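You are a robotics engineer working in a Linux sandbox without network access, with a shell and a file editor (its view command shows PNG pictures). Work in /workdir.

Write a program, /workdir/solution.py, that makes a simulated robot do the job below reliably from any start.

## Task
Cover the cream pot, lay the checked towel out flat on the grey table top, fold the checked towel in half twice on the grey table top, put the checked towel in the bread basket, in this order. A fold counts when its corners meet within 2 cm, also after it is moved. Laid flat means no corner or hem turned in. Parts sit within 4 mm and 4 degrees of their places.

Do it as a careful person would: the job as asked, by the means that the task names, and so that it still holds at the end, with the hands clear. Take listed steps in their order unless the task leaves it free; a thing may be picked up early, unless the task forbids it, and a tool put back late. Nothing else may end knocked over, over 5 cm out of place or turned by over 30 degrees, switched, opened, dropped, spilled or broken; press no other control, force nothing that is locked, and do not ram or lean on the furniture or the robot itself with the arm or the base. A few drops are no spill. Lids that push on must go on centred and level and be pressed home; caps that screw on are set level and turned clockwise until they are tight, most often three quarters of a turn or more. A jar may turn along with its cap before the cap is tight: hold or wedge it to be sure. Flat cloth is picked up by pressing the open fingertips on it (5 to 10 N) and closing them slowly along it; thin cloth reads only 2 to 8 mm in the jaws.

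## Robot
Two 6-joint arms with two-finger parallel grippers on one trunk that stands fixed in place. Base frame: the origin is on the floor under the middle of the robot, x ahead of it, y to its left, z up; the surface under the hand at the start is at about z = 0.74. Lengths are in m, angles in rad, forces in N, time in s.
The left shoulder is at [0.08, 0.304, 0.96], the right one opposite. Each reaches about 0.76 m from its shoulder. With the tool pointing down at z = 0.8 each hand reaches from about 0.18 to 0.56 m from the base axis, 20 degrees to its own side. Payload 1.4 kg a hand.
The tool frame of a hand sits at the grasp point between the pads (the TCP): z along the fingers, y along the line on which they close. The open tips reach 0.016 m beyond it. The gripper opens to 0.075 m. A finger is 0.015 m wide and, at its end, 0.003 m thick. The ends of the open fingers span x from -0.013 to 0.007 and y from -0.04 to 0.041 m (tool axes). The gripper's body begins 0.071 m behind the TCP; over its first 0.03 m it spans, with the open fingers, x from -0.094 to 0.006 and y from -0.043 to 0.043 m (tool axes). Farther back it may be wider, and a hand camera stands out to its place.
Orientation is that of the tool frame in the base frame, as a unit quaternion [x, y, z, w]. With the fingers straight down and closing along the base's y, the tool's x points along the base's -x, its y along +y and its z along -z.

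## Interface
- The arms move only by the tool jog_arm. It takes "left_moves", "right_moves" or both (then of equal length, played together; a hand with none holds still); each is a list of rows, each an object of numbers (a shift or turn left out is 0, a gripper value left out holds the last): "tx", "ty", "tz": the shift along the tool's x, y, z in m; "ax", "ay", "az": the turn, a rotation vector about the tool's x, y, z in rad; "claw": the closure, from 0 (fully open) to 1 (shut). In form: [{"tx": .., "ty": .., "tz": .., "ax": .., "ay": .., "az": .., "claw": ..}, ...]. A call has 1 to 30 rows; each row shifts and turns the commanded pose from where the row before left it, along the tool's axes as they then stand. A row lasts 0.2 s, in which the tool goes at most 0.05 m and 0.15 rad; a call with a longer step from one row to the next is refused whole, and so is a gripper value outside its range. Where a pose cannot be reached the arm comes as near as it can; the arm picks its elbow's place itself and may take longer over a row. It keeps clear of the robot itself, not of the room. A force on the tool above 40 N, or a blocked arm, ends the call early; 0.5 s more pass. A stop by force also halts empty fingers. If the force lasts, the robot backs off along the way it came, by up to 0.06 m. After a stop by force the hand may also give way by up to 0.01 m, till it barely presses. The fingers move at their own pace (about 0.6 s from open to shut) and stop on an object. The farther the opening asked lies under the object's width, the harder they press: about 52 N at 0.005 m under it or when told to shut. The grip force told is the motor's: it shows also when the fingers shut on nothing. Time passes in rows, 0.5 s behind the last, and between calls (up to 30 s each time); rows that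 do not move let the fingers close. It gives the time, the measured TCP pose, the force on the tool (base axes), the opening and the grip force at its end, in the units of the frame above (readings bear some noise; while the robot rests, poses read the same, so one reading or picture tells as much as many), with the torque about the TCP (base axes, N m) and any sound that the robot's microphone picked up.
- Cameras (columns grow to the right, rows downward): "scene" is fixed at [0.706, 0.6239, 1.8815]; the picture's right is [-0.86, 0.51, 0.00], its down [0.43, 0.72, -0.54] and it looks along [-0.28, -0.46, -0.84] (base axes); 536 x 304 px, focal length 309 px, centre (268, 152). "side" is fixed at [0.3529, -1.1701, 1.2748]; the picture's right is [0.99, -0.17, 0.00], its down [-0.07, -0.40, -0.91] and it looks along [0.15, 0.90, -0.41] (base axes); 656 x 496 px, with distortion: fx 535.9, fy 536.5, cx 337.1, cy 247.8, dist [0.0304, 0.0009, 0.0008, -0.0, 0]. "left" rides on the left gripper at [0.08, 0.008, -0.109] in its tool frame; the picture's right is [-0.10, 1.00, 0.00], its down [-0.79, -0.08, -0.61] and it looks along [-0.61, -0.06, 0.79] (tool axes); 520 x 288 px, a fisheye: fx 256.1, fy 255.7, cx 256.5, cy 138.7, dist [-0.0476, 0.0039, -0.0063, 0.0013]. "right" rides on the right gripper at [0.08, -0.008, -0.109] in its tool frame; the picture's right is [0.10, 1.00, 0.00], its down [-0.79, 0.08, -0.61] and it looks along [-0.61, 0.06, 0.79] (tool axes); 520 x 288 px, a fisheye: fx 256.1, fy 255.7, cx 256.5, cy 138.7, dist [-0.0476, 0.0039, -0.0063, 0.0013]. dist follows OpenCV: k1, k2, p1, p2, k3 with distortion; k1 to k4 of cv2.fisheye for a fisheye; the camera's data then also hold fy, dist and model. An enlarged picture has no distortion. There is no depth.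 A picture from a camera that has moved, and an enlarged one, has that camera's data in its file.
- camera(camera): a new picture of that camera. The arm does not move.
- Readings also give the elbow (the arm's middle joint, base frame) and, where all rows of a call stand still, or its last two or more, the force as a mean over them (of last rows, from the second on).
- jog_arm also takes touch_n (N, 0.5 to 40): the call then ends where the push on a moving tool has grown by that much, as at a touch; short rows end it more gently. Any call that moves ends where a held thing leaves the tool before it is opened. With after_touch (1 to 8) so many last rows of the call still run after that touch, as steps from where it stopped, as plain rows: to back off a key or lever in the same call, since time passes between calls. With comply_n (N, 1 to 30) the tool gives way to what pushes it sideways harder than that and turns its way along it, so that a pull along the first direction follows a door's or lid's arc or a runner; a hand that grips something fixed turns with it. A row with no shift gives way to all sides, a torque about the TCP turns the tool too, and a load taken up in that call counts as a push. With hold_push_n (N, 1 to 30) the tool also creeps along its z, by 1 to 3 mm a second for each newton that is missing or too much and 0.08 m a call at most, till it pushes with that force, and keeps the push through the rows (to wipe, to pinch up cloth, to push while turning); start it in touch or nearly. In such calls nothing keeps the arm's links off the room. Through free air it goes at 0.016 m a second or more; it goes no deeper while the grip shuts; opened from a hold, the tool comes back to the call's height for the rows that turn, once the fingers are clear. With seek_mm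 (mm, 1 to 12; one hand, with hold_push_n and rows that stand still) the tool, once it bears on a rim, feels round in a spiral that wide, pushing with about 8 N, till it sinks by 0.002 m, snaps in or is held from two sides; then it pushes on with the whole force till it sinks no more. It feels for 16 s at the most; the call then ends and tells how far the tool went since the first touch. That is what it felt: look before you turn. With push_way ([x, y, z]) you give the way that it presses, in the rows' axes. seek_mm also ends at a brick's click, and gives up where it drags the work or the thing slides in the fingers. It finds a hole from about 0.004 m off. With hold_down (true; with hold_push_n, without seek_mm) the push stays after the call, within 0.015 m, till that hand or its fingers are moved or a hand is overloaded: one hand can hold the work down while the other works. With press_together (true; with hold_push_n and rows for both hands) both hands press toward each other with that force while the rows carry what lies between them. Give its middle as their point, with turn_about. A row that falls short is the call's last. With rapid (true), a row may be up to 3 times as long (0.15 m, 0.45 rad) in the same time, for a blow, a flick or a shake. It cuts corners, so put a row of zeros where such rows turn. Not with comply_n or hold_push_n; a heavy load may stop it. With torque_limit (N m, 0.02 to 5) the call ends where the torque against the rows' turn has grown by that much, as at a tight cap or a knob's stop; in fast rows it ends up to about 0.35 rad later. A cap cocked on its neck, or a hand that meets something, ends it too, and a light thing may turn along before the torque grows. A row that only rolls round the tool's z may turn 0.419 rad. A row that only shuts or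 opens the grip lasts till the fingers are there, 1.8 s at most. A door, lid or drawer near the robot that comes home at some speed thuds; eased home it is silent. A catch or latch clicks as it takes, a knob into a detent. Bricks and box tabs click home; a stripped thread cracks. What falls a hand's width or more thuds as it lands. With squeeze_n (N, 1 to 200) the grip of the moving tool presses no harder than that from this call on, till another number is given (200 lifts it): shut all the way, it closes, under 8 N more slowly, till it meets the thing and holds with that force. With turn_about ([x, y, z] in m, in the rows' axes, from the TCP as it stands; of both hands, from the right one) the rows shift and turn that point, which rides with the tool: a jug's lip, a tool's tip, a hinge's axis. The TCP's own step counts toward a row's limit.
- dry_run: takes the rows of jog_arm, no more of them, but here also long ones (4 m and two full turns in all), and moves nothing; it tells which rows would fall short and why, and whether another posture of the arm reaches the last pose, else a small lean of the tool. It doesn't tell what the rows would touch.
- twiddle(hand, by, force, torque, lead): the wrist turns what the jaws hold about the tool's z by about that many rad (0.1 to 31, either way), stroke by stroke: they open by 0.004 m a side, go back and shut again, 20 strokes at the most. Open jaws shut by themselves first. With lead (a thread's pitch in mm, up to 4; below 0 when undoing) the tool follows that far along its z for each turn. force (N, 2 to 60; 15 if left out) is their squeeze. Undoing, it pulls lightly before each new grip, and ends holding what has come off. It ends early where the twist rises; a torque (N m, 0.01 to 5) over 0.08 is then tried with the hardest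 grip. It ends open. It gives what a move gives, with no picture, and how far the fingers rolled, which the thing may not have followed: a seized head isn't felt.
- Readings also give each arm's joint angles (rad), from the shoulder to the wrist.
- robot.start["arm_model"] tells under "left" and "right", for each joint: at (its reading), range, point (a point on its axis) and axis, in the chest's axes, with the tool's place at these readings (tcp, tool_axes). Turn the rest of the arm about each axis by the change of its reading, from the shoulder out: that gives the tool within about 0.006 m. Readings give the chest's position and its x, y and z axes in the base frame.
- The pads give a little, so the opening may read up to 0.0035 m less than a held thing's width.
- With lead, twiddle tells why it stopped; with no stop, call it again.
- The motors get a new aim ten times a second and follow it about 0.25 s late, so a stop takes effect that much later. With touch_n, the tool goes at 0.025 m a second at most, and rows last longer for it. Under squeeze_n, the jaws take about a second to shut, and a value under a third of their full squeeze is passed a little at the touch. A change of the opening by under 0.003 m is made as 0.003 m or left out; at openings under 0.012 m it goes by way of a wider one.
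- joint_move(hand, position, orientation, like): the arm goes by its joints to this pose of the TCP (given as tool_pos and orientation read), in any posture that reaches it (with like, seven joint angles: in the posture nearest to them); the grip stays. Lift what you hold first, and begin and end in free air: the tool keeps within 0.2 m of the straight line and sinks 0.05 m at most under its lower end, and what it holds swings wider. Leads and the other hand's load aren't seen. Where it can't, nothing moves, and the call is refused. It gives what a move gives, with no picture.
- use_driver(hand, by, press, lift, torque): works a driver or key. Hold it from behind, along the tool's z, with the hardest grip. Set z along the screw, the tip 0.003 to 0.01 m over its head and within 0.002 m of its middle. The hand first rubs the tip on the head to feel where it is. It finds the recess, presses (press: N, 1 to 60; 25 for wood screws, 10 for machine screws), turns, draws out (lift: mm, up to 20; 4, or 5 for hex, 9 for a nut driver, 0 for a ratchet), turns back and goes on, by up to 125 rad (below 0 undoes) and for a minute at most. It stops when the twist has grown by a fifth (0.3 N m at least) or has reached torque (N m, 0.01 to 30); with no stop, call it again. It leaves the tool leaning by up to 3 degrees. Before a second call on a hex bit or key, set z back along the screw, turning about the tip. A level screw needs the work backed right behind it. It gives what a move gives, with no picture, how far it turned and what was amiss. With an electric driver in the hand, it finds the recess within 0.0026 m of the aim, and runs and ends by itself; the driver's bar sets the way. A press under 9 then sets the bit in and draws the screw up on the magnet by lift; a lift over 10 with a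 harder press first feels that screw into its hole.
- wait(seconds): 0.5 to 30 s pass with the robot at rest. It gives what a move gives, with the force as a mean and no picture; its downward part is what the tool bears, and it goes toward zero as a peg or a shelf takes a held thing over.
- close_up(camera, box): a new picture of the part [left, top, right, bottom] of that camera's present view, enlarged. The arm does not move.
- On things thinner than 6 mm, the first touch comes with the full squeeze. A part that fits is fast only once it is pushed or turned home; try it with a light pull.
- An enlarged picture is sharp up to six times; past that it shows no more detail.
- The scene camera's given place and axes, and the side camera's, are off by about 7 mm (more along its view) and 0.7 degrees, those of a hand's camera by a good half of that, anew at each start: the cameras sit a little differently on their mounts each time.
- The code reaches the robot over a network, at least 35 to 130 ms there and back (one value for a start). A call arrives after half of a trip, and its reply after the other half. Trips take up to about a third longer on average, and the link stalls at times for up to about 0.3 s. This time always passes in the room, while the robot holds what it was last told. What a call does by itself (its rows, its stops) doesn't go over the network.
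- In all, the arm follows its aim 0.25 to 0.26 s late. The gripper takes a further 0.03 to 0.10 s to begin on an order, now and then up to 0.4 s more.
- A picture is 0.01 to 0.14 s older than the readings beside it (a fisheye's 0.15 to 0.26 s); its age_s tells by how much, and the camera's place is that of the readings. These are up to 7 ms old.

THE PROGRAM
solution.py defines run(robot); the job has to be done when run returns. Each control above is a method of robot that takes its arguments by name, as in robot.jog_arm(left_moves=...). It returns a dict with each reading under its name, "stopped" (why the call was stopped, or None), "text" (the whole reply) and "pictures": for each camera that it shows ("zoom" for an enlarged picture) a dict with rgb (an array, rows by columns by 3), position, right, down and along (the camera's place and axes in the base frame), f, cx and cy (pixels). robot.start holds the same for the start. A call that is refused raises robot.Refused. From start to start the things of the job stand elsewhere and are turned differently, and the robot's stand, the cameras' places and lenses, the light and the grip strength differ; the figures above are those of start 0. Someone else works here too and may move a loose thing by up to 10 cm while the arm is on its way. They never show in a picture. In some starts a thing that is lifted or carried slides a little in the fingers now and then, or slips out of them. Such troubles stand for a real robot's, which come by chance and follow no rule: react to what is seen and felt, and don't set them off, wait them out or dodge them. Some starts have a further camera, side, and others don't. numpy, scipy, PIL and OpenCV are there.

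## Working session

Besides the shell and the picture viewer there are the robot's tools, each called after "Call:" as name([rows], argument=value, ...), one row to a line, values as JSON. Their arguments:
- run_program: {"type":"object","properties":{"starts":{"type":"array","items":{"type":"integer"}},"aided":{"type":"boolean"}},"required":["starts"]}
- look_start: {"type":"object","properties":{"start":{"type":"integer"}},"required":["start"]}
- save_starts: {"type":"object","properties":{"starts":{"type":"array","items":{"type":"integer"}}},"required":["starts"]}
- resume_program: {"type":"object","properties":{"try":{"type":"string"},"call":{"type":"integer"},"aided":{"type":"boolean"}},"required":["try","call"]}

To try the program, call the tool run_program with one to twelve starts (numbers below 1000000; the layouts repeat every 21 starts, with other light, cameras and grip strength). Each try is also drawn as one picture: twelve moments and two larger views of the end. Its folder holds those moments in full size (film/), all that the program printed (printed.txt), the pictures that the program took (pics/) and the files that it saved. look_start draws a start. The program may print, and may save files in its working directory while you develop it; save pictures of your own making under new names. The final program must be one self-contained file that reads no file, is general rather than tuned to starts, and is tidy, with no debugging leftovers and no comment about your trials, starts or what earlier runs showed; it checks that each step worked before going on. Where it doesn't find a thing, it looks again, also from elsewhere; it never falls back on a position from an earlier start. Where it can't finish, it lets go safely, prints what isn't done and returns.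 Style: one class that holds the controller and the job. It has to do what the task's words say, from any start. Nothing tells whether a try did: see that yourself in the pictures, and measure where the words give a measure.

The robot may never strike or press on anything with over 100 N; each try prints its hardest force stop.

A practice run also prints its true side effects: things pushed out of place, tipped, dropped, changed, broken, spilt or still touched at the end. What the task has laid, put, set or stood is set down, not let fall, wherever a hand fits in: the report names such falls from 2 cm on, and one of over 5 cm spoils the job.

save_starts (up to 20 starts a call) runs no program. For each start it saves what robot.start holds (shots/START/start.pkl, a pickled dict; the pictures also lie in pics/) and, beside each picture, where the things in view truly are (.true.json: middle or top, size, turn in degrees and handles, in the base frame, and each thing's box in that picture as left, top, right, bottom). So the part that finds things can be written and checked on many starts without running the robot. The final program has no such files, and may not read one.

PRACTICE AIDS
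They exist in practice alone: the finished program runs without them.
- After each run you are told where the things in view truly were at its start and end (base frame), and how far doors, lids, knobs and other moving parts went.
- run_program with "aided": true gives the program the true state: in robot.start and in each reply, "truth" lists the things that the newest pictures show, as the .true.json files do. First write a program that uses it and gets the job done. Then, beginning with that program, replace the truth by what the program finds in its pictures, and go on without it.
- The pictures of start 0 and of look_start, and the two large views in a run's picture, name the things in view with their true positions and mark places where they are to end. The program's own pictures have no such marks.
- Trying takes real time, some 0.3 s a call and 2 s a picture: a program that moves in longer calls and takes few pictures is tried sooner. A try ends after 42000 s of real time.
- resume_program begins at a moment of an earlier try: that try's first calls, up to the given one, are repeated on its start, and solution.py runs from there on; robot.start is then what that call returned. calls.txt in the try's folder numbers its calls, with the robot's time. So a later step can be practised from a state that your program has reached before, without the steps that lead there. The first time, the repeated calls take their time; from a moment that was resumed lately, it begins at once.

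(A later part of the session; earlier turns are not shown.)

```bash
cd /workdir && ls && cat src/40_towel.py
```

```text
MUJOCO_LOG.TXT
__pycache__
build.sh
dev.py
mont.py
pics
runs
shots
solution.py
src
src_010
src_013
src_015
src_016
src_023
src_024
src_028
src_033
src_034
src_038
src_046
src_054
src_056
src_058
src_060
src_061
src_063
src_067
src_068
src_old
start0
tidy.py
tmp
v.sh
    # ------------------------------------------------------------------ handling cloth

    def grasp_place(self, hand, point, along, leeway=1.2):
        """The place on the table whose jaws close most nearly across a direction, with little lean; None if out of reach."""
        outward = bearing(point - SHOULDER[hand][:2])
        choices = []
        for offset, flip, lean in itertools.product(np.arange(-12, 13) * 0.1, (0, np.pi), np.arange(-12, 19) * 0.05):
            roll = wrap(bearing(along) + flip + offset - outward)
            cost = 2 * abs(offset) + 0.7 * abs(lean) + 0.1 * abs(roll) + max(abs(roll) - 1.6, 0)
            if abs(offset) <= leeway and abs(roll) < JOINT_HIGH[5] + 0.3:
                choices.append((cost, outward + roll, lean))
        for _, heading, lean in sorted(choices):
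            clear = outside(self.board, BOARD_HALF, point + np.outer([-0.028, 0.028], across(way(heading)))).min() > 0.006
            if clear and all(self.orientation(hand, place_at(point, height, heading, lean), 0) is not None for height in (-0.035, 0.04)):
                return place_at(point, 0, heading, lean)
        return None

    def hover(self, places, width):
        """Bring the open hands over their places on the table."""
        if any(place is None for place in places.values()):
            raise RuntimeError("the towel lies out of reach")
        self.move({hand: [self.raised(hand), shifted(place, rise=0.11), shifted(place, rise=0.02)] for hand, place in places.items()},
                  claw=1 - width / FULL_OPENING)

    def press(self, places, within=0.0025, tries=2):
        """Set the fingertips down on the table from just over their places."""
        self.settle(places, within, tries)
        # The soft arm slides outward as it presses, so it aims a little toward its shoulder.
        self.nudge({hand: np.r_[0.005 * unit(SHOULDER[hand][:2] - place[:2]), -0.03] for hand, place in places.items()})

    def bear(self, paths, claw=None):
        """Follow poses while the fingertips press on the table with a steady force."""
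        down = np.mean([-UP @ path[0][1] for path in paths.values()], 0)
        self.follow(paths, claw, hold_push_n=8, push_way=unit(down).tolist())

    def unevenness(self, hand):
        """Which fingertip bears the load, from -1 to 1 along the line on which they close."""
        force, torque = (np.array(self.state[hand + key]) @ self.reading(hand)[1] for key in ("_force", "_ft_torque"))
        return np.clip((torque[0] + FINGERTIP[2] * force[1]) / min(force[2], -3) / (self.opening(hand) / 2 + 0.002), -1, 1)

    def level(self, hands):
        """Roll the pressing hands till both fingertips bear."""
        rolls = dict.fromkeys(hands, 0.0)
        for _ in range(4):
            paths = {}
            for hand, roll in rolls.items():
                position, axes = self.aimed[hand]
                new = axes @ turn([roll, 0, 0])
                paths[hand] = [(position + (axes - new) @ FINGERTIP, new)] * 2
            self.bear(paths)
            rolls = {hand: -0.016 * self.unevenness(hand) for hand in hands}
            if max(map(abs, rolls.values())) < 0.007:
                return

    def gather(self, places, width, rise):
        """Shut the pressing fingertips and lift them. Tells whether they caught cloth."""
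        closure = 1 - width / FULL_OPENING
        try:
            self.bear({hand: [self.aimed[hand]] * 3 for hand in places}, [closure, closure, 1])
            self.move({hand: [shifted(place, rise=rise)] for hand, place in places.items()}, pace=0.02)
        except RuntimeError:
            return False
        self.note("pinched", {hand: round(self.opening(hand), 4) for hand in places})
        return all(map(self.holds, places))

    def pinch(self, hand, place, width=FULL_OPENING):
        self.hover({hand: place}, width)
        self.press({hand: place})
        return self.gather({hand: place}, width, 0.05)

    def holds(self, hand):
        return 0.0011 < self.opening(hand) < 0.025

    def check_hold(self, hands):
        if not all(map(self.holds, hands)):
            raise RuntimeError("the towel has slipped from the jaws")

    def can_take(self, hand, corner):
        return self.grasp_place(hand, corner.tip + INSET * corner.inward, corner.inward, 0.9) is not None

    def corner_place(self, hand, corner, least=INSET):
        """The place for pinching a corner as near its tip as can be, and the opening for it."""
        for inset in least + np.arange(4) * 0.005:
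            place = self.grasp_place(hand, corner.tip + inset * corner.inward, corner.inward)
            if place is not None:
                return place, min(2 * inset + 0.01, FULL_OPENING)
        raise RuntimeError("the towel lies out of reach")

    def take_corner(self, hand, corner, least=INSET):
        """Look at a corner from close by and pinch it. Returns the corner as it looked."""
        for inset in least + np.array([0, 0.003, 0.009]):
            self.move({hand: [self.raised(hand), shifted(self.corner_place(hand, corner, inset)[0], rise=0.13)]}, claw=0, rest=2)
            corner = self.same_corner(self.towel_in([self.look(hand, WIDE_BOX)]), corner)
            self.note("corner", hand, corner.tip, round(corner.likeness, 2))
            if self.pinch(hand, *self.corner_place(hand, corner, inset)):
                self.backward[hand] = corner.inward @ way(self.place[hand][3]) < 0
                return corner
        raise RuntimeError("the jaws do not catch the corner")

    def take_hem(self, hem):
        """Pinch both corners of a hem, the first giving slack for the second."""
        first = max(HANDS, key=lambda hand: norm(hem.corners[hand].tip - SHOULDER[hand][:2]))
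        second = OTHER[first]
        self.take_corner(first, hem.corners[first])
        self.move({first: [shifted(self.place[first], 0.025 * unit(hem.corners[second].tip - hem.corners[first].tip), -0.02)]})
        self.take_corner(second, hem.corners[second])
        self.check_hold(HANDS)

    def let_go(self, hands, gap=0.045):
        """Open the jaws and draw the fingers back off the cloth."""
        self.settle(hands, 0.004, 1)
        self.note("setting", *hands)
        self.grip(hands, gap)
        backs = {hand: -0.045 * self.pose(hand)[1][:, 2] for hand in hands}
        self.move({hand: [shifted(self.place[hand], back[:2], back[2] + rise) for rise in (0, 0.06)] for hand, back in backs.items()}, pace=0.025)

    def give_up_hold(self, hand):
        """Open the jaws and take the hand away, first from the trunk if it is near."""
        self.grip([hand], FULL_OPENING)
        if self.place[hand][0] < 0.24:
            self.nudge({hand: np.array([0.03, 0, 0.01])})
        self.park(hand)

    def set_down(self, hand):
        """Lower what a hand trails onto the free part of the table and leave it there."""
        aside = np.clip(self.on_table(self.place[hand])[1], self.basket_edge + 0.15, TABLE_HALF[1] - 0.08)
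        self.move({hand: [self.station(hand, self.lane, aside, 0.03)]})
        self.let_go([hand], 0.06)
        self.park(hand)

    def recover(self):
        """After a setback: set down on the table what the hands hold, and take them clear."""
        holder = next((hand for hand in HANDS if self.holds(hand) and self.place[hand][2] > TABLE_Z + 0.08), None)
        for hand in HANDS:
            if hand != holder:
                self.give_up_hold(hand)
        if holder:
            self.trail_out(holder, CORNER_HANG)
            self.set_down(holder)

    # ------------------------------------------------------------------ laying the towel out flat

    def span_places(self, ahead, centre, height, apart, trailing=0.0):
        """Places of both hands with the towel between them; its corners point inward, or by an angle toward the robot."""
        places = {}
        for hand in HANDS:
            place = self.station(hand, ahead, centre + apart / 2 * SIDE[hand], height, SIDE[hand] * (np.pi * self.backward[hand] - np.pi / 2 - trailing))
            # The wrists reach high up only with the fingers leaning forward.
            place[4:] = np.interp(height, [0.1, 0.39], [0, 0.55]) * way(self.table_turn - place[3])
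            places[hand] = place
        return places

    def stretch(self, most=0.6):
        """Hang the towel between the hands and draw them apart till it is taut, or so far at most. Returns how far apart they are."""
        def distance():
            return norm(self.fingertips("left") - self.fingertips("right"))

        centre = min(self.centre, self.on_table(np.array([0.4, 0.1]))[1])
        apart = np.clip(distance() - 0.02, 0.3, most - 0.04)
        ends = self.span_places(-0.13, centre, 0.38, apart)
        middle = (self.place["left"][:2] + self.place["right"][:2] + ends["left"][:2] + ends["right"][:2]) / 4
        line = unit(unit(self.place["left"][:2] - self.place["right"][:2]) + across(way(self.table_turn)))
        self.move({hand: [place_at(middle + apart / 2 * SIDE[hand] * line, 0.24, (self.place[hand][3] + ends[hand][3]) / 2), ends[hand]]
                   for hand in HANDS}, pace=0.04)
        with contextlib.suppress(RuntimeError):
            self.move({hand: [place] for hand, place in self.span_places(-0.13, centre, 0.38, most).items()}, pace=0.012, touch_n=9)
        self.check_hold(HANDS)
        self.note("stretched", round(distance(), 3))
        return distance()

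    def lay(self, apart, course, yaws=(0, 0)):
        """Swing the towel, hanging between both hands, through (ahead, height) pairs, one to a row; yaws are for the hands low and high."""
        centre = min(self.centre, TABLE_HALF[1] - 0.035 - apart / 2)
        steps = [self.span_places(ahead, centre, height, apart - 0.01, np.interp(height, [0.04, 0.15], yaws)) for ahead, height in course]
        self.move({hand: [steps[0][hand]] for hand in HANDS}, pace=0.03, rest=5)
        self.check_hold(HANDS)
        self.note("hanging")
        self.move({hand: [step[hand] for step in steps[1:]] for hand in HANDS}, pace=0.148, rest=1, rapid=True)
        self.check_hold(HANDS)

    def lay_toward(self, apart):
        """Draw the hanging towel toward the robot, so that its lower hem stays behind and lies free."""
        self.lay(apart, [(self.board_edge - 0.013, 0.335), (-0.09, 0.29), (-0.19, 0.2), (-0.25, 0.11), (-0.25, 0.03)])

    def lay_away(self, apart, hang=HEM_HANG, yaws=(0.75, 0.6)):
        """Swing the hanging towel toward the robot and, while it trails, lay it out up to the board."""
        end = self.board_edge - 0.036
        back = max(end - 0.232, self.abreast(0.225))
        swing = [(0.24, hang + 0.08), (0.14, hang + 0.08), (0, hang + 0.08), (0.02, hang + 0.055), (0.06, hang - 0.03), (0.11, 0.55 * hang), (0.165, 0.3 * hang)]
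        self.lay(apart, [(back + ahead, height) for ahead, height in swing] + [(end - 0.04, 0.045), (end - 0.018, 0.036), (end, 0.03)], yaws)

    def trail_out(self, hand, hang):
        """Lift the towel, which hangs by so much from one hand, and trail it out along the table to that hand's side."""
        side, limit = SIDE[hand], TABLE_HALF[1] - 0.04
        tail = np.clip(self.on_table(np.array([0.4, -0.18 * side]))[1], self.basket_edge + 0.08, limit - 0.05)
        head = min(tail + 0.48 * side, limit)
        height = np.sqrt(max((hang - 0.04)**2 - (head - tail)**2, 0.08**2))
        self.move({hand: [np.r_[self.place[hand][:2], max(self.place[hand][2], TABLE_Z + 0.3), self.place[hand][3:]],
                          self.station(hand, self.lane, tail + 0.1 * side, hang + 0.03), self.station(hand, self.lane, tail, hang + 0.03),
                          self.station(hand, self.lane, tail + 0.08 * side, hang - 0.025), self.station(hand, self.lane, head, height)]})
        return head

    def draw_out(self, hand, hang):
        """Trail the towel out with one hand and find its tail with the other."""
        other = OTHER[hand]
        head = self.trail_out(hand, hang)
        self.check_hold([hand])
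        self.move({other: [self.station(other, self.lane - 0.08, head - 0.44 * SIDE[hand], 0.3, 0)]}, claw=0, rest=2)
        towel = self.towel_in([self.look(other, WIDE_BOX)])
        self.note("shot", "tail")
        return self.outermost(towel, towel.points, SIDE[other] * across(way(self.table_turn)))

    def take_heap(self, hand, towel):
        """Pinch the towel somewhere near its middle, at first with a small bite that takes few layers."""
        for aside, width in ((0.05, CREASE_BITE), (-0.05, 0.06), (0, FULL_OPENING)):
            towel = self.towel_in([self.view_down(hand, towel.points.mean(0))])
            depth = ndimage.distance_transform_edt(towel.mask)[towel.mask] * CELL
            points = towel.points[depth > min(0.045, 0.8 * depth.max())]
            point = points[norm(points - towel.points.mean(0) - [0, aside]).argmin()]
            if self.pinch(hand, self.grasp_place(hand, point, point - SHOULDER[hand][:2]), width):
                return
        raise RuntimeError("the jaws do not catch the towel")

    def take_any_corner(self, towel, doubt):
        """Take a corner that shows, or else draw the towel out till one does. Returns the hand that has it."""
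        def nearer(point):
            return "left" if point[1] > -0.02 else "right"

        corners = [corner for corner in towel.corners if corner.likeness > 0.3 + doubt and self.can_take(nearer(corner.tip), corner)]
        corner = max(corners, key=lambda corner: corner.likeness, default=None)
        hand = nearer(corner.tip if corner else towel.points.mean(0) + [0, 0.1])
        self.park(OTHER[hand])
        if corner is None:
            self.take_heap(hand, towel)
            corner = self.draw_out(hand, HEAP_HANG)
            self.set_down(hand)
            hand = OTHER[hand] if self.can_take(OTHER[hand], corner) else hand
            self.park(OTHER[hand])
        self.take_corner(hand, corner)
        return hand

    def free_hand(self, hand):
        """Let go of the laid towel with one hand and look at it from that side."""
        side = SIDE[hand]
        self.let_go([hand])
        aside = self.on_table(self.place[OTHER[hand]])[1] + 0.5 * side
        self.move({hand: [self.raised(hand), self.station(hand, max(-0.24, self.abreast(0.28)), aside, 0.28, -1.2 * side)]}, claw=0, rest=2)
        towel = self.towel_in([self.look(hand, WIDE_BOX)])
        self.note("shot", "apex")
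        return towel

    def lies_under(self, towel, hand, ends):
        """Whether, of a towel folded along its diagonal, the half whose corner trails on a hand's side is the lower one."""
        along = unit(ends[OTHER[hand]] - ends[hand])
        steps = np.array(list(itertools.product(np.linspace(-0.02, 0.08, 13), np.linspace(0.03, 0.1, 8))))
        overlap = (ends["left"] + ends["right"]) / 2 + steps @ np.array([along, -way(self.table_turn)])
        shown = on_map(towel.mask, overlap)
        weave = (on_map(towel.weave, overlap) * shown).sum() / max(shown.sum(), 1) * np.exp(-4j * bearing(along))
        self.note("overlap", round(weave.real, 2), round(SIDE[hand] * weave.imag, 2))
        return weave.real < -0.3 and SIDE[hand] * weave.imag < 0.3

    def take_apex(self, hand, apart):
        """Lay down the stretched towel and move one hand on to the corner that trails on its side. Returns that hand and the corner."""
        self.lay_away(apart, np.interp(apart, [HEM_SPAN, DIAGONAL_SPAN], [HEM_HANG - 0.03, DIAGONAL_HANG]), (0, 0))
        ends = {hand: self.fingertips(hand)[:2] for hand in HANDS}
        towel = self.free_hand(hand)
        if apart > DIAGONAL_SPAN - 0.02 and self.lies_under(towel, hand, ends):
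            # Lifting the lower half would twist the towel, so the hands swap their parts.
            near = towel.points[norm(towel.points - ends[hand]).argsort()[:1500]]
            self.take_corner(hand, self.same_corner(towel, self.outermost(towel, near, ends[hand] - ends[OTHER[hand]])))
            hand = OTHER[hand]
            towel = self.free_hand(hand)
        distances = norm(towel.points - ends[OTHER[hand]])
        beyond = towel.points[distances > min(0.34, distances.max() - 0.08)]
        return hand, self.take_corner(hand, self.same_corner(towel, self.outermost(towel, beyond, -way(self.table_turn - 0.35 * SIDE[hand]))))

    def open_up(self, held):
        """From a corner in one hand, change holds till a long hem is stretched between both. Returns how far apart they are."""
        apart = 0.0
        for _ in range(6):
            hand = OTHER[held]
            if apart < LEAST_SPAN:
                self.give_up_hold(hand)
                self.take_corner(hand, self.draw_out(held, CORNER_HANG))
                apart = self.stretch()
            if apart < LEAST_SPAN:
                # A towel that hangs so short is held by several layers.
                held = hand
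                continue
            hand, corner = self.take_apex(hand, apart)
            apart = self.stretch()
            if LEAST_SPAN < apart < WIDEST_HEM:
                return apart
            # A tail is often tucked under, so the hand that surely has a corner keeps it.
            held, apart = (hand, apart) if corner.likeness > 0.4 else (OTHER[hand], 0.0)
        raise RuntimeError("the towel does not open")

    @staticmethod
    def is_pale(towel, line, inward):
        """Whether the hem along a line is the one whose outermost checks are paler than the next."""
        steps = np.outer(np.arange(-0.03, 0.07, CELL), inward)
        edge = line + steps[on_map(towel.mask, line[:, None] + steps).argmax(1)]
        return on_map(towel.blue, edge + 0.004 * inward).mean() < on_map(towel.blue, edge + 0.02 * inward).mean()

    def long_hems(self, towel):
        """Pairs of corners between which a long hem lies on top, the likeliest first."""
        hems = []
        for pair in itertools.combinations(towel.corners, 2):
            left, right = sorted(pair, key=lambda corner: -self.on_table(corner.tip)[1])
            length, along = norm(left.tip - right.tip), unit(left.tip - right.tip)
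            inward = across(along) * np.sign(across(along) @ (left.inward + right.inward))
            strip = np.linspace(left.tip - 0.04 * along, right.tip + 0.04 * along, 30) + 0.025 * inward
            aligned = (on_map(towel.weave * towel.mask, strip) * np.exp(-4j * bearing(along))).real.mean()
            score = aligned - 4 * abs(length - TOWEL_LONG) + 0.15 * (left.likeness + right.likeness)
            if score > 0.3 and -0.11 < length - TOWEL_LONG < 0.03 and self.can_take("left", left) and self.can_take("right", right):
                hems.append(SimpleNamespace(score=score, corners={"left": left, "right": right}, far=inward @ way(self.table_turn) < 0,
                                            clean=min(left.likeness, right.likeness) > 0.3 and length > TOWEL_LONG - 0.03,
                                            pale=self.is_pale(towel, np.linspace(left.tip, right.tip, 120), inward)))
        far = self.side_corners(towel, 1)
        if not hems and towel.area > 0.6 and all(self.can_take(hand, far[hand]) for hand in HANDS):
            hems.append(SimpleNamespace(score=0, corners=far, far=True, clean=False, pale=True))
        return sorted(hems, key=lambda hem: -hem.score)

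    def side_corners(self, towel, sign):
        """The towel's two far corners or, with sign -1, its two near ones, each under the hand on its side."""
        ahead = way(self.table_turn)
        return {hand: self.outermost(towel, towel.points, sign * ahead + SIDE[hand] * across(ahead)) for hand in HANDS}

    def at_edge(self, towel):
        """How many of the towel's corners lie at the table's near edge, where the trunk may hide a little of it."""
        return sum(self.on_table(corner.tip)[0] < 0.012 - TABLE_HALF[0] for corner in self.side_corners(towel, -1).values())

    def is_flat(self, towel):
        """Whether the towel shows its whole size and its hems their whole length."""
        far, near = self.side_corners(towel, 1), self.side_corners(towel, -1)
        ring = np.array([corner.tip for corner in (far["left"], far["right"], near["right"], near["left"])])
        short = [TOWEL_LONG, TOWEL_SHORT] * 2 - norm(ring - np.roll(ring, -1, 0))
        self.note("flat?", round(towel.area, 3), short, self.rectangle_of(towel)[1], self.on_table(ring)[:, 0])
        return towel.area > (0.955 if self.at_edge(towel) == 2 else 0.98) and abs(short).max() < 0.02

    def slide(self, strokes):
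        """Drag the cloth under closed fingertips, each by a step that ends at a place."""
        places = {hand: shifted(end, -step) for hand, (end, step) in strokes.items()}
        self.note("slide", strokes)
        self.hover(places, 0)
        self.press(places, 0.004, 1)
        goals = {hand: self.fingertips(hand)[:2] + step for hand, (_, step) in strokes.items()}
        # The pressing arm lags or runs ahead, so the second part of a stroke makes up for the first.
        for part in (0.6, 1):
            self.bear({hand: [(self.aimed[hand][0] + np.r_[share * part * (goal - self.fingertips(hand)[:2]), 0], self.aimed[hand][1])
                              for share in np.r_[0, np.linspace(0, 1, 6), 1]] for hand, goal in goals.items()})
        self.note("dragged", {hand: (self.fingertips(hand) - places[hand][:3], self.state[hand + "_force"]) for hand in places})
        for hand in places:
            self.take_stock(hand)
        self.lift(places, 0.06)

    def smooth(self, towel):
        """Drag the near ends of the towel's sides out with a fingertip each. Tells whether any lagged."""
        far, near = self.side_corners(towel, 1), self.side_corners(towel, -1)
        hem, strokes = far["left"].tip - far["right"].tip, {}
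        if towel.area < 0.78 or abs(norm(hem) - TOWEL_LONG) > 0.035 or not all(
                any(norm(corner.tip - end.tip) < 0.02 for corner in towel.corners) for end in near.values()):
            return False
        for hand, corner in near.items():
            back, inward = across(unit(hem)), -SIDE[hand] * unit(hem)
            home = far[hand].tip + (TOWEL_SHORT + 0.006) * back
            side = way(bearing(corner.inward) + SIDE[hand] * np.pi / 4)
            for up in np.arange(0.03, 0.11, 0.01) if 0.014 < norm(home - corner.tip) < 0.11 else ():
                start = corner.tip + up * side - 0.025 * SIDE[hand] * across(side)
                step = home - up * back + 0.025 * inward - start
                end = self.grasp_place(hand, start + step, back)
                if end is not None and (abs(self.on_table(end)) < TABLE_HALF - 0.012).all():
                    strokes[hand] = end, step
                    break
        if strokes:
            self.slide(strokes)
        return bool(strokes)

    def draw_back(self, towel):
        """Drag the far corners up to the board again, which pulls out what smoothing has left. Tells whether there was room."""
        far, strokes = self.side_corners(towel, 1), {}
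        centre = min(self.on_table(far["left"].tip + far["right"].tip - self.table_middle)[1] / 2, TABLE_HALF[1] - 0.25)
        for hand, corner in far.items():
            step = self.spot(self.board_edge - 0.003, centre + (TOWEL_LONG / 2 + 0.004) * SIDE[hand]) - corner.tip
            end = self.grasp_place(hand, corner.tip + 0.035 * corner.inward + step, way(self.table_turn))
            if end is None or norm(step) > 0.15:
                return False
            strokes[hand] = end, step
        if max(step @ way(self.table_turn) for _, step in strokes.values()) < 0.012:
            return False
        self.slide(strokes)
        return True

    def stroke(self, towel, strokes):
        """Drag out what lags on a towel that has had so many strokes, if fingertips can do that. Tells whether they did."""
        if (strokes or towel.area > 0.85 and self.at_edge(towel)) and self.draw_back(towel):
            return True
        return strokes < 4 and self.smooth(towel)

    def flatten(self):
        """Lay the towel toward the robot, which frees its far hem, and out again by that hem, till it lies flat."""
        swings, strokes, setbacks, turns = 1, 0, 0, 0
        while True:
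            towel = self.find_towel()
            self.note("laid")
            hems = self.long_hems(towel) if setbacks < 2 else []
            # The folds come out most evenly with the pale hem far, so the other hem is turned toward the robot.
            far = [hem for hem in hems if hem.far][:1]
            turning = [hem for hem in far if not hem.pale and turns < 3]
            if self.is_flat(towel) and not turning:
                return towel
            if self.state["time_s"] > TIME_LIMIT:
                raise RuntimeError("the towel does not lie flat")
            ready = [hem for hem in far if hem.clean and not turning and (swings == 0 or swings < 3 and towel.area > 0.85)]
            self.note("ROUND", round(towel.area, 2), [(round(hem.score, 2), hem.far, hem.clean, hem.pale) for hem in hems], [round(c.likeness, 2) for c in towel.corners])
            try:
                strokes = (strokes + 1) * (not turning and strokes < 5 and self.stroke(towel, strokes))
                if strokes:
                    continue
                turns += len(turning)
                if hems:
                    self.take_hem(max(ready or turning or hems, key=lambda hem: hem.score - 0.2 * hem.pale))
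                    hand, apart = "right", self.stretch(HEM_SPAN)
                else:
                    hand, apart = self.take_any_corner(towel, 0.4 * setbacks), 0.0
                if apart < LEAST_SPAN:
                    ready, apart = [], self.open_up(hand)
                self.note("LAY", round(apart, 3), "away" if ready else "toward")
                (self.lay_away if ready else self.lay_toward)(apart)
                self.let_go(HANDS)
                # Hems on a towel that shows only half its size may be those of two layers.
                swings, setbacks = (swings + 1) * bool(ready), (setbacks + 1) * (bool(hems) and towel.area < 0.56)
            except SETBACKS as setback:
                self.note("TROUBLE", setback)
                setbacks += 1
                self.recover()
```

```bash
cd /workdir && cat src/50_fold.py
```

```text
    # ------------------------------------------------------------------ folding the towel and putting it away

    def frame_of(self, towel):
        """The middle of the rectangle round the towel, and the steps from there to its far and its left side."""
        box = self.rectangle_of(towel)[0]
        ahead, aside = sorted((box[1:3] - box[:2]) / 2, key=lambda step: -abs(unit(step) @ way(self.table_turn)))
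        return box.mean(0), ahead * np.sign(ahead @ way(self.table_turn)), aside * np.sign(aside @ across(way(self.table_turn)))

    @staticmethod
    def reach_of(towel, point, direction):
        """How far the stripes that run in a direction go on from a point."""
        steps, aside = np.arange(0, 0.3, CELL / 2), np.linspace(-0.5, 0.5, 20, endpoint=False) * CHECK
        band = point + steps[:, None, None] * direction + aside[:, None] * across(direction)
        swing = abs(on_map(towel.blue, band) @ np.exp(2j * np.pi * aside / CHECK)) * on_map(towel.mask, band).any(1)
        return steps[swing > 0.45 * np.median(swing[swing > 0])].max()

    @staticmethod
    def phase_of(blue, mask, point, direction):
        """The swing of a map's blueness with the checks along a direction, near a point, as a complex number."""
        offsets = GRID[mask] - point[:2]
        weights = np.exp(-(norm(offsets) / 0.035)**2) + 1e-12
        swing = blue[mask] - np.average(blue[mask], weights=weights)
        return np.average(swing * np.exp(-2j * np.pi * (offsets @ direction) / CHECK), weights=weights)

    def midway(self, towel, point, direction, length):
        """The middle of the cloth, so long in a direction, on a line through a point, judged by the hems that show."""
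        middles = []
        for step in (direction, -direction):
            end = point + self.reach_of(towel, point, step) * step
            beyond = end + np.outer([0.008], step) + np.outer([-0.02, 0, 0.02], across(step))
            if on_map(towel.seen, beyond).all() and (abs(self.on_table(beyond)) < TABLE_HALF).all():
                middles.append(end - (length / 2 + 0.004) * step)
        return np.mean(middles or [point], 0)

    def crease_of(self, towel, along, direction, length, insets):
        """The cloth's middle line, which runs between two rows of checks, with a point so far in from each of its ends."""
        def on_line(point):
            return point + self.miss(crease, towel.blue, towel.mask, point) * direction

        middle = self.frame_of(towel)[0]
        line = [self.midway(towel, middle + share * along, direction, length) for share in np.linspace(-0.7, 0.7, 7)]
        border = np.exp(1.33j * np.sign(sum(self.phase_of(towel.blue, towel.mask, point, direction).imag for point in line)))
        crease = SimpleNamespace(direction=direction, border=border, mask=towel.mask, ends=[])
        self.note("aim", [round(1000 * float(self.miss(crease, towel.blue, towel.mask, point))) for point in line])
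        for points, outward, inset in zip((line[4:], line[:3]), (unit(along), -unit(along)), insets):
            point = on_line(np.median(points, 0))
            crease.ends.append(on_line(point + (self.reach_of(towel, point, outward) - inset) * outward))
        return crease

    def miss(self, crease, blue, mask, point):
        """How far a crease lies from a point, by the checks on a map."""
        return -np.angle(self.phase_of(blue, mask, point, crease.direction) / crease.border) * CHECK / (2 * np.pi)

    def pinch_crease(self, crease, places):
        """Press the fingertips down on both sides of a crease, look that they are evenly placed, and pinch it up."""
        def press_miss(hand):
            view = self.look(hand)
            blue, seen = self.mapped(view, self.blueness(view), self.fingertips(hand)[2])
            return self.miss(crease, blue, seen & crease.mask, self.fingertips(hand))

        unsure = places
        self.hover(places, CREASE_BITE)
        for tries_left in range(3, -1, -1):
            self.press(unsure, 0.0012, 3)
            misses = {hand: press_miss(hand) for hand in unsure}
            self.note("misses", {hand: round(1000 * off, 1) for hand, off in misses.items()})
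            unsure = {hand: shifted(places[hand], 0.6 * off * crease.direction) for hand, off in misses.items() if abs(off) > 0.0035}
            if not unsure or not tries_left:
                break
            places.update(unsure)
            self.nudge({hand: 0.045 * UP for hand in unsure}, 0.025)
            self.move({hand: [shifted(place, rise=0.02)] for hand, place in unsure.items()})
        self.level(places)
        self.floor.update({hand: self.fingertips(hand)[2] - TABLE_Z for hand in places})
        if not self.gather(places, CREASE_BITE, 0.03):
            raise RuntimeError("the jaws do not catch the crease")
        self.note("ridge", *places)

    def fold_lengthwise(self, towel):
        """Pinch up the middle of both short hems and trail the two halves out, one on the other. Returns the strip."""
        ahead, aside = self.frame_of(towel)[1:]
        crease = self.crease_of(towel, aside, unit(ahead), TOWEL_SHORT, (0.016, 0.016))
        self.pinch_crease(crease, {hand: self.grasp_place(hand, point - 0.003 * unit(ahead), aside, 0.15) for hand, point in zip(HANDS, crease.ends)})
        return self.checked(self.overlook(self.trail_halves()), TOWEL_LONG)

    def trail_halves(self):
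        """Lift the towel by its crease and swing it toward the robot, so briskly that both hems trail as they land. Returns how far to the left it lies."""
        apart = norm(self.fingertips("left") - self.fingertips("right")) + 0.008
        start = min(-0.02, self.abreast(0.56))
        travel = min(0.23, start - self.abreast(0.29))
        centre = np.clip(self.on_table(np.array([0.4, 0.05]))[1], self.basket_edge + 0.29, 0.33)
        steps = ((0, 0.172), (0.06, 0.14), (0.12, 0.095), (0.05 + travel / 2, 0.06), (travel - 0.02, 0.036), (travel, 0.022))
        courses = {hand: [slanted(self.spot(start - distance, centre + apart / 2 * SIDE[hand]), height,
                                  self.table_turn + np.pi / 2 * np.sign(self.place[hand][3] - self.table_turn),
                                  np.interp(distance, [0, 0.9 * travel], [0.1, 0.6]) * way(self.table_turn))
                          for distance, height in steps] for hand in HANDS}
        self.lift(HANDS, 0.142, pace=0.03)
        self.note("shot2", "lifted")
        self.move({hand: course[:1] for hand, course in courses.items()}, pace=0.03, rest=5)
        self.check_hold(HANDS)
        self.note("shot2", "hangs")
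        self.move({hand: course[1:] for hand, course in courses.items()}, pace=0.148, rest=1, rapid=True)
        self.check_hold(HANDS)
        self.note("shot2", "down")
        self.let_go(HANDS, 0.035)
        return centre

    def take_ridge(self, towel):
        """Pinch up a ridge across the strip at its first crease, where both layers follow, and take the ridge's other end by its flanks."""
        ahead, aside = self.frame_of(towel)[1:]
        crease, ahead = self.crease_of(towel, ahead, unit(aside), TOWEL_LONG, (0.024, 0.012)), unit(ahead)
        far = self.grasp_place("left", crease.ends[0], ahead, 0.05)
        if far is None:
            raise RuntimeError("the towel lies out of reach")
        near = place_at(crease.ends[1], 0, bearing(ahead), max(far[4], np.interp(crease.ends[1][0], [0.28, 0.32], [0, 0.15])))
        self.park("left")
        self.pinch_crease(crease, {"right": near})
        self.move({"right": [rolled(shifted(self.place["right"], 0.004 * ahead, self.floor["right"] - 0.002), 1.1)]}, pace=0.02)
        self.settle(["right"], 0.003, 1)
        self.note("shot2", "aside")
        self.move({"left": [shifted(far, 0.05 * crease.direction, 0.16), shifted(far, 0.012 * ahead, 0.075)]}, claw=0.49, rest=2)
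        towel = self.towel_in([self.look("left", WIDE_BOX)])
        beside = [far[:2] + 2 * CHECK * side * crease.direction for side in (1, -1)]
        hems = [self.reach_of(towel, point - 0.03 * ahead, ahead) - 0.054 for point in beside]
        misses = [self.miss(crease, towel.blue, towel.mask, point) for point in beside]
        self.note("hem", np.array(hems) * 1000, np.array(misses) * 1000, far, self.floor)
        far = shifted(far, np.mean(hems) * ahead + np.mean(misses) * crease.direction, self.floor["left"])
        self.move({"left": [shifted(far, rise=0.045)]}, pace=0.025)
        self.settle(["left"], 0.0015, 3)
        self.nudge({"left": -0.034 * UP})
        self.settle(["left"], 0.003, 1)
        self.note("ridge", "left")
        self.grip(["left"], 0)
        self.note("shot2", "gripped", self.opening("left"))
        self.check_hold(HANDS)

    def hang_by_ridge(self):
        """Lift the strip by its ridge, tilt it to the slant that it keeps in the left hand alone, and take the right hand away."""
        apart, far = norm(self.fingertips("left") - self.fingertips("right")) + 0.004, self.place["left"][:2].copy()
        ahead, heading = way(self.table_turn), self.table_turn
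        self.move({"left": [place_at(far, 0.24, heading + 0.05, 0.19, -0.45)],
                   "right": [place_at(far - apart * ahead, 0.24, heading - 0.05, 0.12, 0.7)]}, pace=0.03, rest=1)
        far += [-0.025, 0.05]
        self.move({"left": [place_at(far, 0.29, heading - 0.05, 0.62, -0.44)],
                   "right": [place_at(far - 0.913 * apart * ahead, 0.29 - 0.408 * apart, heading + 0.1, 0.57, 0.67)]}, pace=0.01, rest=2)
        self.check_hold(HANDS)
        self.note("shot2", "tilted")
        self.let_go(["right"], 0.03)
        self.park("right")

    def fold_across(self, towel):
        """Hang the strip by its middle over the table's left edge and draw it back, which combs both halves out evenly. Returns the packet."""
        self.take_ridge(towel)
        self.hang_by_ridge()
        travel = np.clip(TABLE_HALF[1] - self.on_table(np.array([0.4, 0.08]))[1], 0.3, 0.44)
        course = [place_at(self.spot(min(ahead, -0.145 + 0.3 * (travel - inward)), TABLE_HALF[1] - inward), height, self.table_turn + swing, lean, cant)
                  for inward, ahead, height, swing, lean, cant in
                  ((-0.06, -0.215, 0.27, 0, 0.6, 0), (-0.06, -0.215, 0.1, 0, 0.6, 0), (0.02, -0.205, 0.08, 0, 0.47, 0.18),
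                   (0.08, -0.175, 0.06, 0, 0.35, 0.4), (0.13, -0.145, 0.04, 0, 0.22, 0.55), (0.21, -0.105, 0.03, 0, 0.2, 0.65),
                   (0.125 + 0.4 * travel, -0.105, 0.025, -0.1, 0.18, 0.8), (travel, -0.145, 0.022, -0.3, 0.15, 0.8))]
        self.move({"left": course[:1]}, pace=0.035, rest=3)
        self.note("shot2", "hangs")
        self.move({"left": course[1:]}, pace=0.022, rest=1)
        self.check_hold(["left"])
        self.note("shot2", "drawn")
        self.let_go(["left"], 0.025)
        return self.checked(self.overlook(TABLE_HALF[1] - travel + 0.11), TOWEL_LONG / 2)

    def checked(self, towel, long, leeway=0.03):
        """Pass a folded towel on if it is no bigger than it should be: a layer whose corner is off stands out."""
        box = self.rectangle_of(towel)[0]
        excess = np.sort(norm(box[1:3] - box[:2])) - [TOWEL_SHORT / 2, long]
        self.note("folded", towel, excess)
        if (excess > [leeway, 0.03]).any() or excess.min() < -0.01:
            raise RuntimeError("the corners of the fold do not meet")
        return towel

    def scoop(self, towel):
        """Slide the right hand's lower finger under the last crease and shut the jaws on all four layers."""
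        middle, ahead, aside = self.frame_of(towel)
        inward = unit(aside)
        crease = middle - inward * self.reach_of(towel, middle, -inward)
        start = place_at(crease - 0.003 * inward - 0.004 * unit(ahead), 0.018, bearing(ahead), 0, 1.1)
        self.move({"right": [self.raised("right"), shifted(start, rise=0.1), shifted(start, rise=0.02)]}, claw=0.47)
        self.settle(["right"], 0.0025, 2)
        self.nudge({"right": -0.026 * UP})
        with contextlib.suppress(RuntimeError):
            self.nudge({"right": np.r_[0.052 * inward, 0]}, 0.005, touch_n=22)
        self.grip(["right"], 0)
        self.note("scooped", self.opening("right"))
        self.check_hold(["right"])
        self.move({"right": [place_at(crease, 0.07, start[3], 0, 0.8)]}, pace=0.025)

    def put_in_basket(self, towel):
        """Draw the packet by its crease in a bend over the basket's rim, so that its corners trail all the way."""
        self.park("left")
        self.confirm_basket()
        self.scoop(towel)
        along, shoulder, course = way(self.basket[2]), SHOULDER["right"][:2], []
        for ahead, aside, height, heading, cant in ((0.12, 0.26, 0.12, 0.3, 0.4), (0.165, 0.12, 0.14, 0.1, 0.3), (0.165, 0.01, 0.15, -0.4, 0.3),
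                                                    (0.11, -0.042, 0.15, -1.1, 0.4), (0.02, -0.018, 0.11, -1.6, 0.5), (-0.067, -0.004, 0.03, -1.57, 0.4)):
            # Very far from the shoulder and very near the trunk the hand has to tilt, which would twist the packet.
            reach = self.basket[:2] + ahead * along + aside * across(along) - shoulder
            point = np.maximum(shoulder + unit(reach) * min(norm(reach), 0.595), [0.255, -1])
            course.append(place_at(point, height, self.basket[2] + heading, 0, cant))
        for part in (course[:2], course[2:4], course[4:]):
            self.move({"right": part}, pace=0.025)
            self.check_hold(["right"])
            self.note("shot2", "drawn")
        self.let_go(["right"], 0.03)

    def check_basket(self):
        """Look that the packet lies within the basket, with its layers even and the checks of its top one straight."""
        towel = self.checked(self.towel_in([self.view_down("right", self.basket, 0.22)]), TOWEL_LONG / 2, 0.0205)
        straight = abs(towel.weave[ndimage.binary_erosion(towel.mask, iterations=8)].mean())
        self.note("in basket", self.off_basket(towel.points).max(), straight)
        if self.off_basket(towel.points).max() > 0.01 or straight < 0.75:
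            raise RuntimeError("the towel does not lie neatly in the basket")

    def confirm_basket(self):
        """Look at the basket anew, since it may have been moved."""
        views = [self.look("scene")]
        for swing in (-0.6, 0.6, 0):
            self.regard("right", at_height(self.basket, TABLE_Z), 0.26, swing)
            views.append(self.look("right"))
        if not self.find_basket(views):
            raise RuntimeError("the basket is not to be seen")

    # ------------------------------------------------------------------ the whole job

    def come_to_rest(self):
        """Lower whatever a hand still holds, let it go and take both hands clear."""
        for hand in HANDS:
            self.take_stock(hand)
            with contextlib.suppress(*SETBACKS):
                if self.holds(hand):
                    self.move({hand: [place_at(self.place[hand], 0.03, *self.place[hand][3:])]}, pace=0.02, touch_n=12)
            with contextlib.suppress(*SETBACKS):
                self.give_up_hold(hand)

    def work(self):
        """Take the steps in their order, and start over where one goes wrong."""
        self.survey()
        while True:
            self.done = 0
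            self.cover_pot()
            self.done = 1
            self.note("COVERED")
            towel = self.flatten()
            self.done = 2
            self.note("FLAT")
            try:
                towel = self.fold_across(self.fold_lengthwise(towel))
                self.done = 3
                self.put_in_basket(towel)
                self.check_basket()
                self.done = 0
                if self.cover_pot():
                    raise RuntimeError("the lid had come off, so the steps are out of order")
                return
            except SETBACKS as setback:
                self.note("TROUBLE", setback)
                self.recover()
                if self.state["time_s"] > LAST_RESTART:
                    raise

    def run(self):
        try:
            self.work()
            print("The job is done.")
        except (*SETBACKS, self.robot.Refused) as setback:
            self.come_to_rest()
            print(f"Not done: {', '.join(STEPS[self.done:])} ({setback}).")
```

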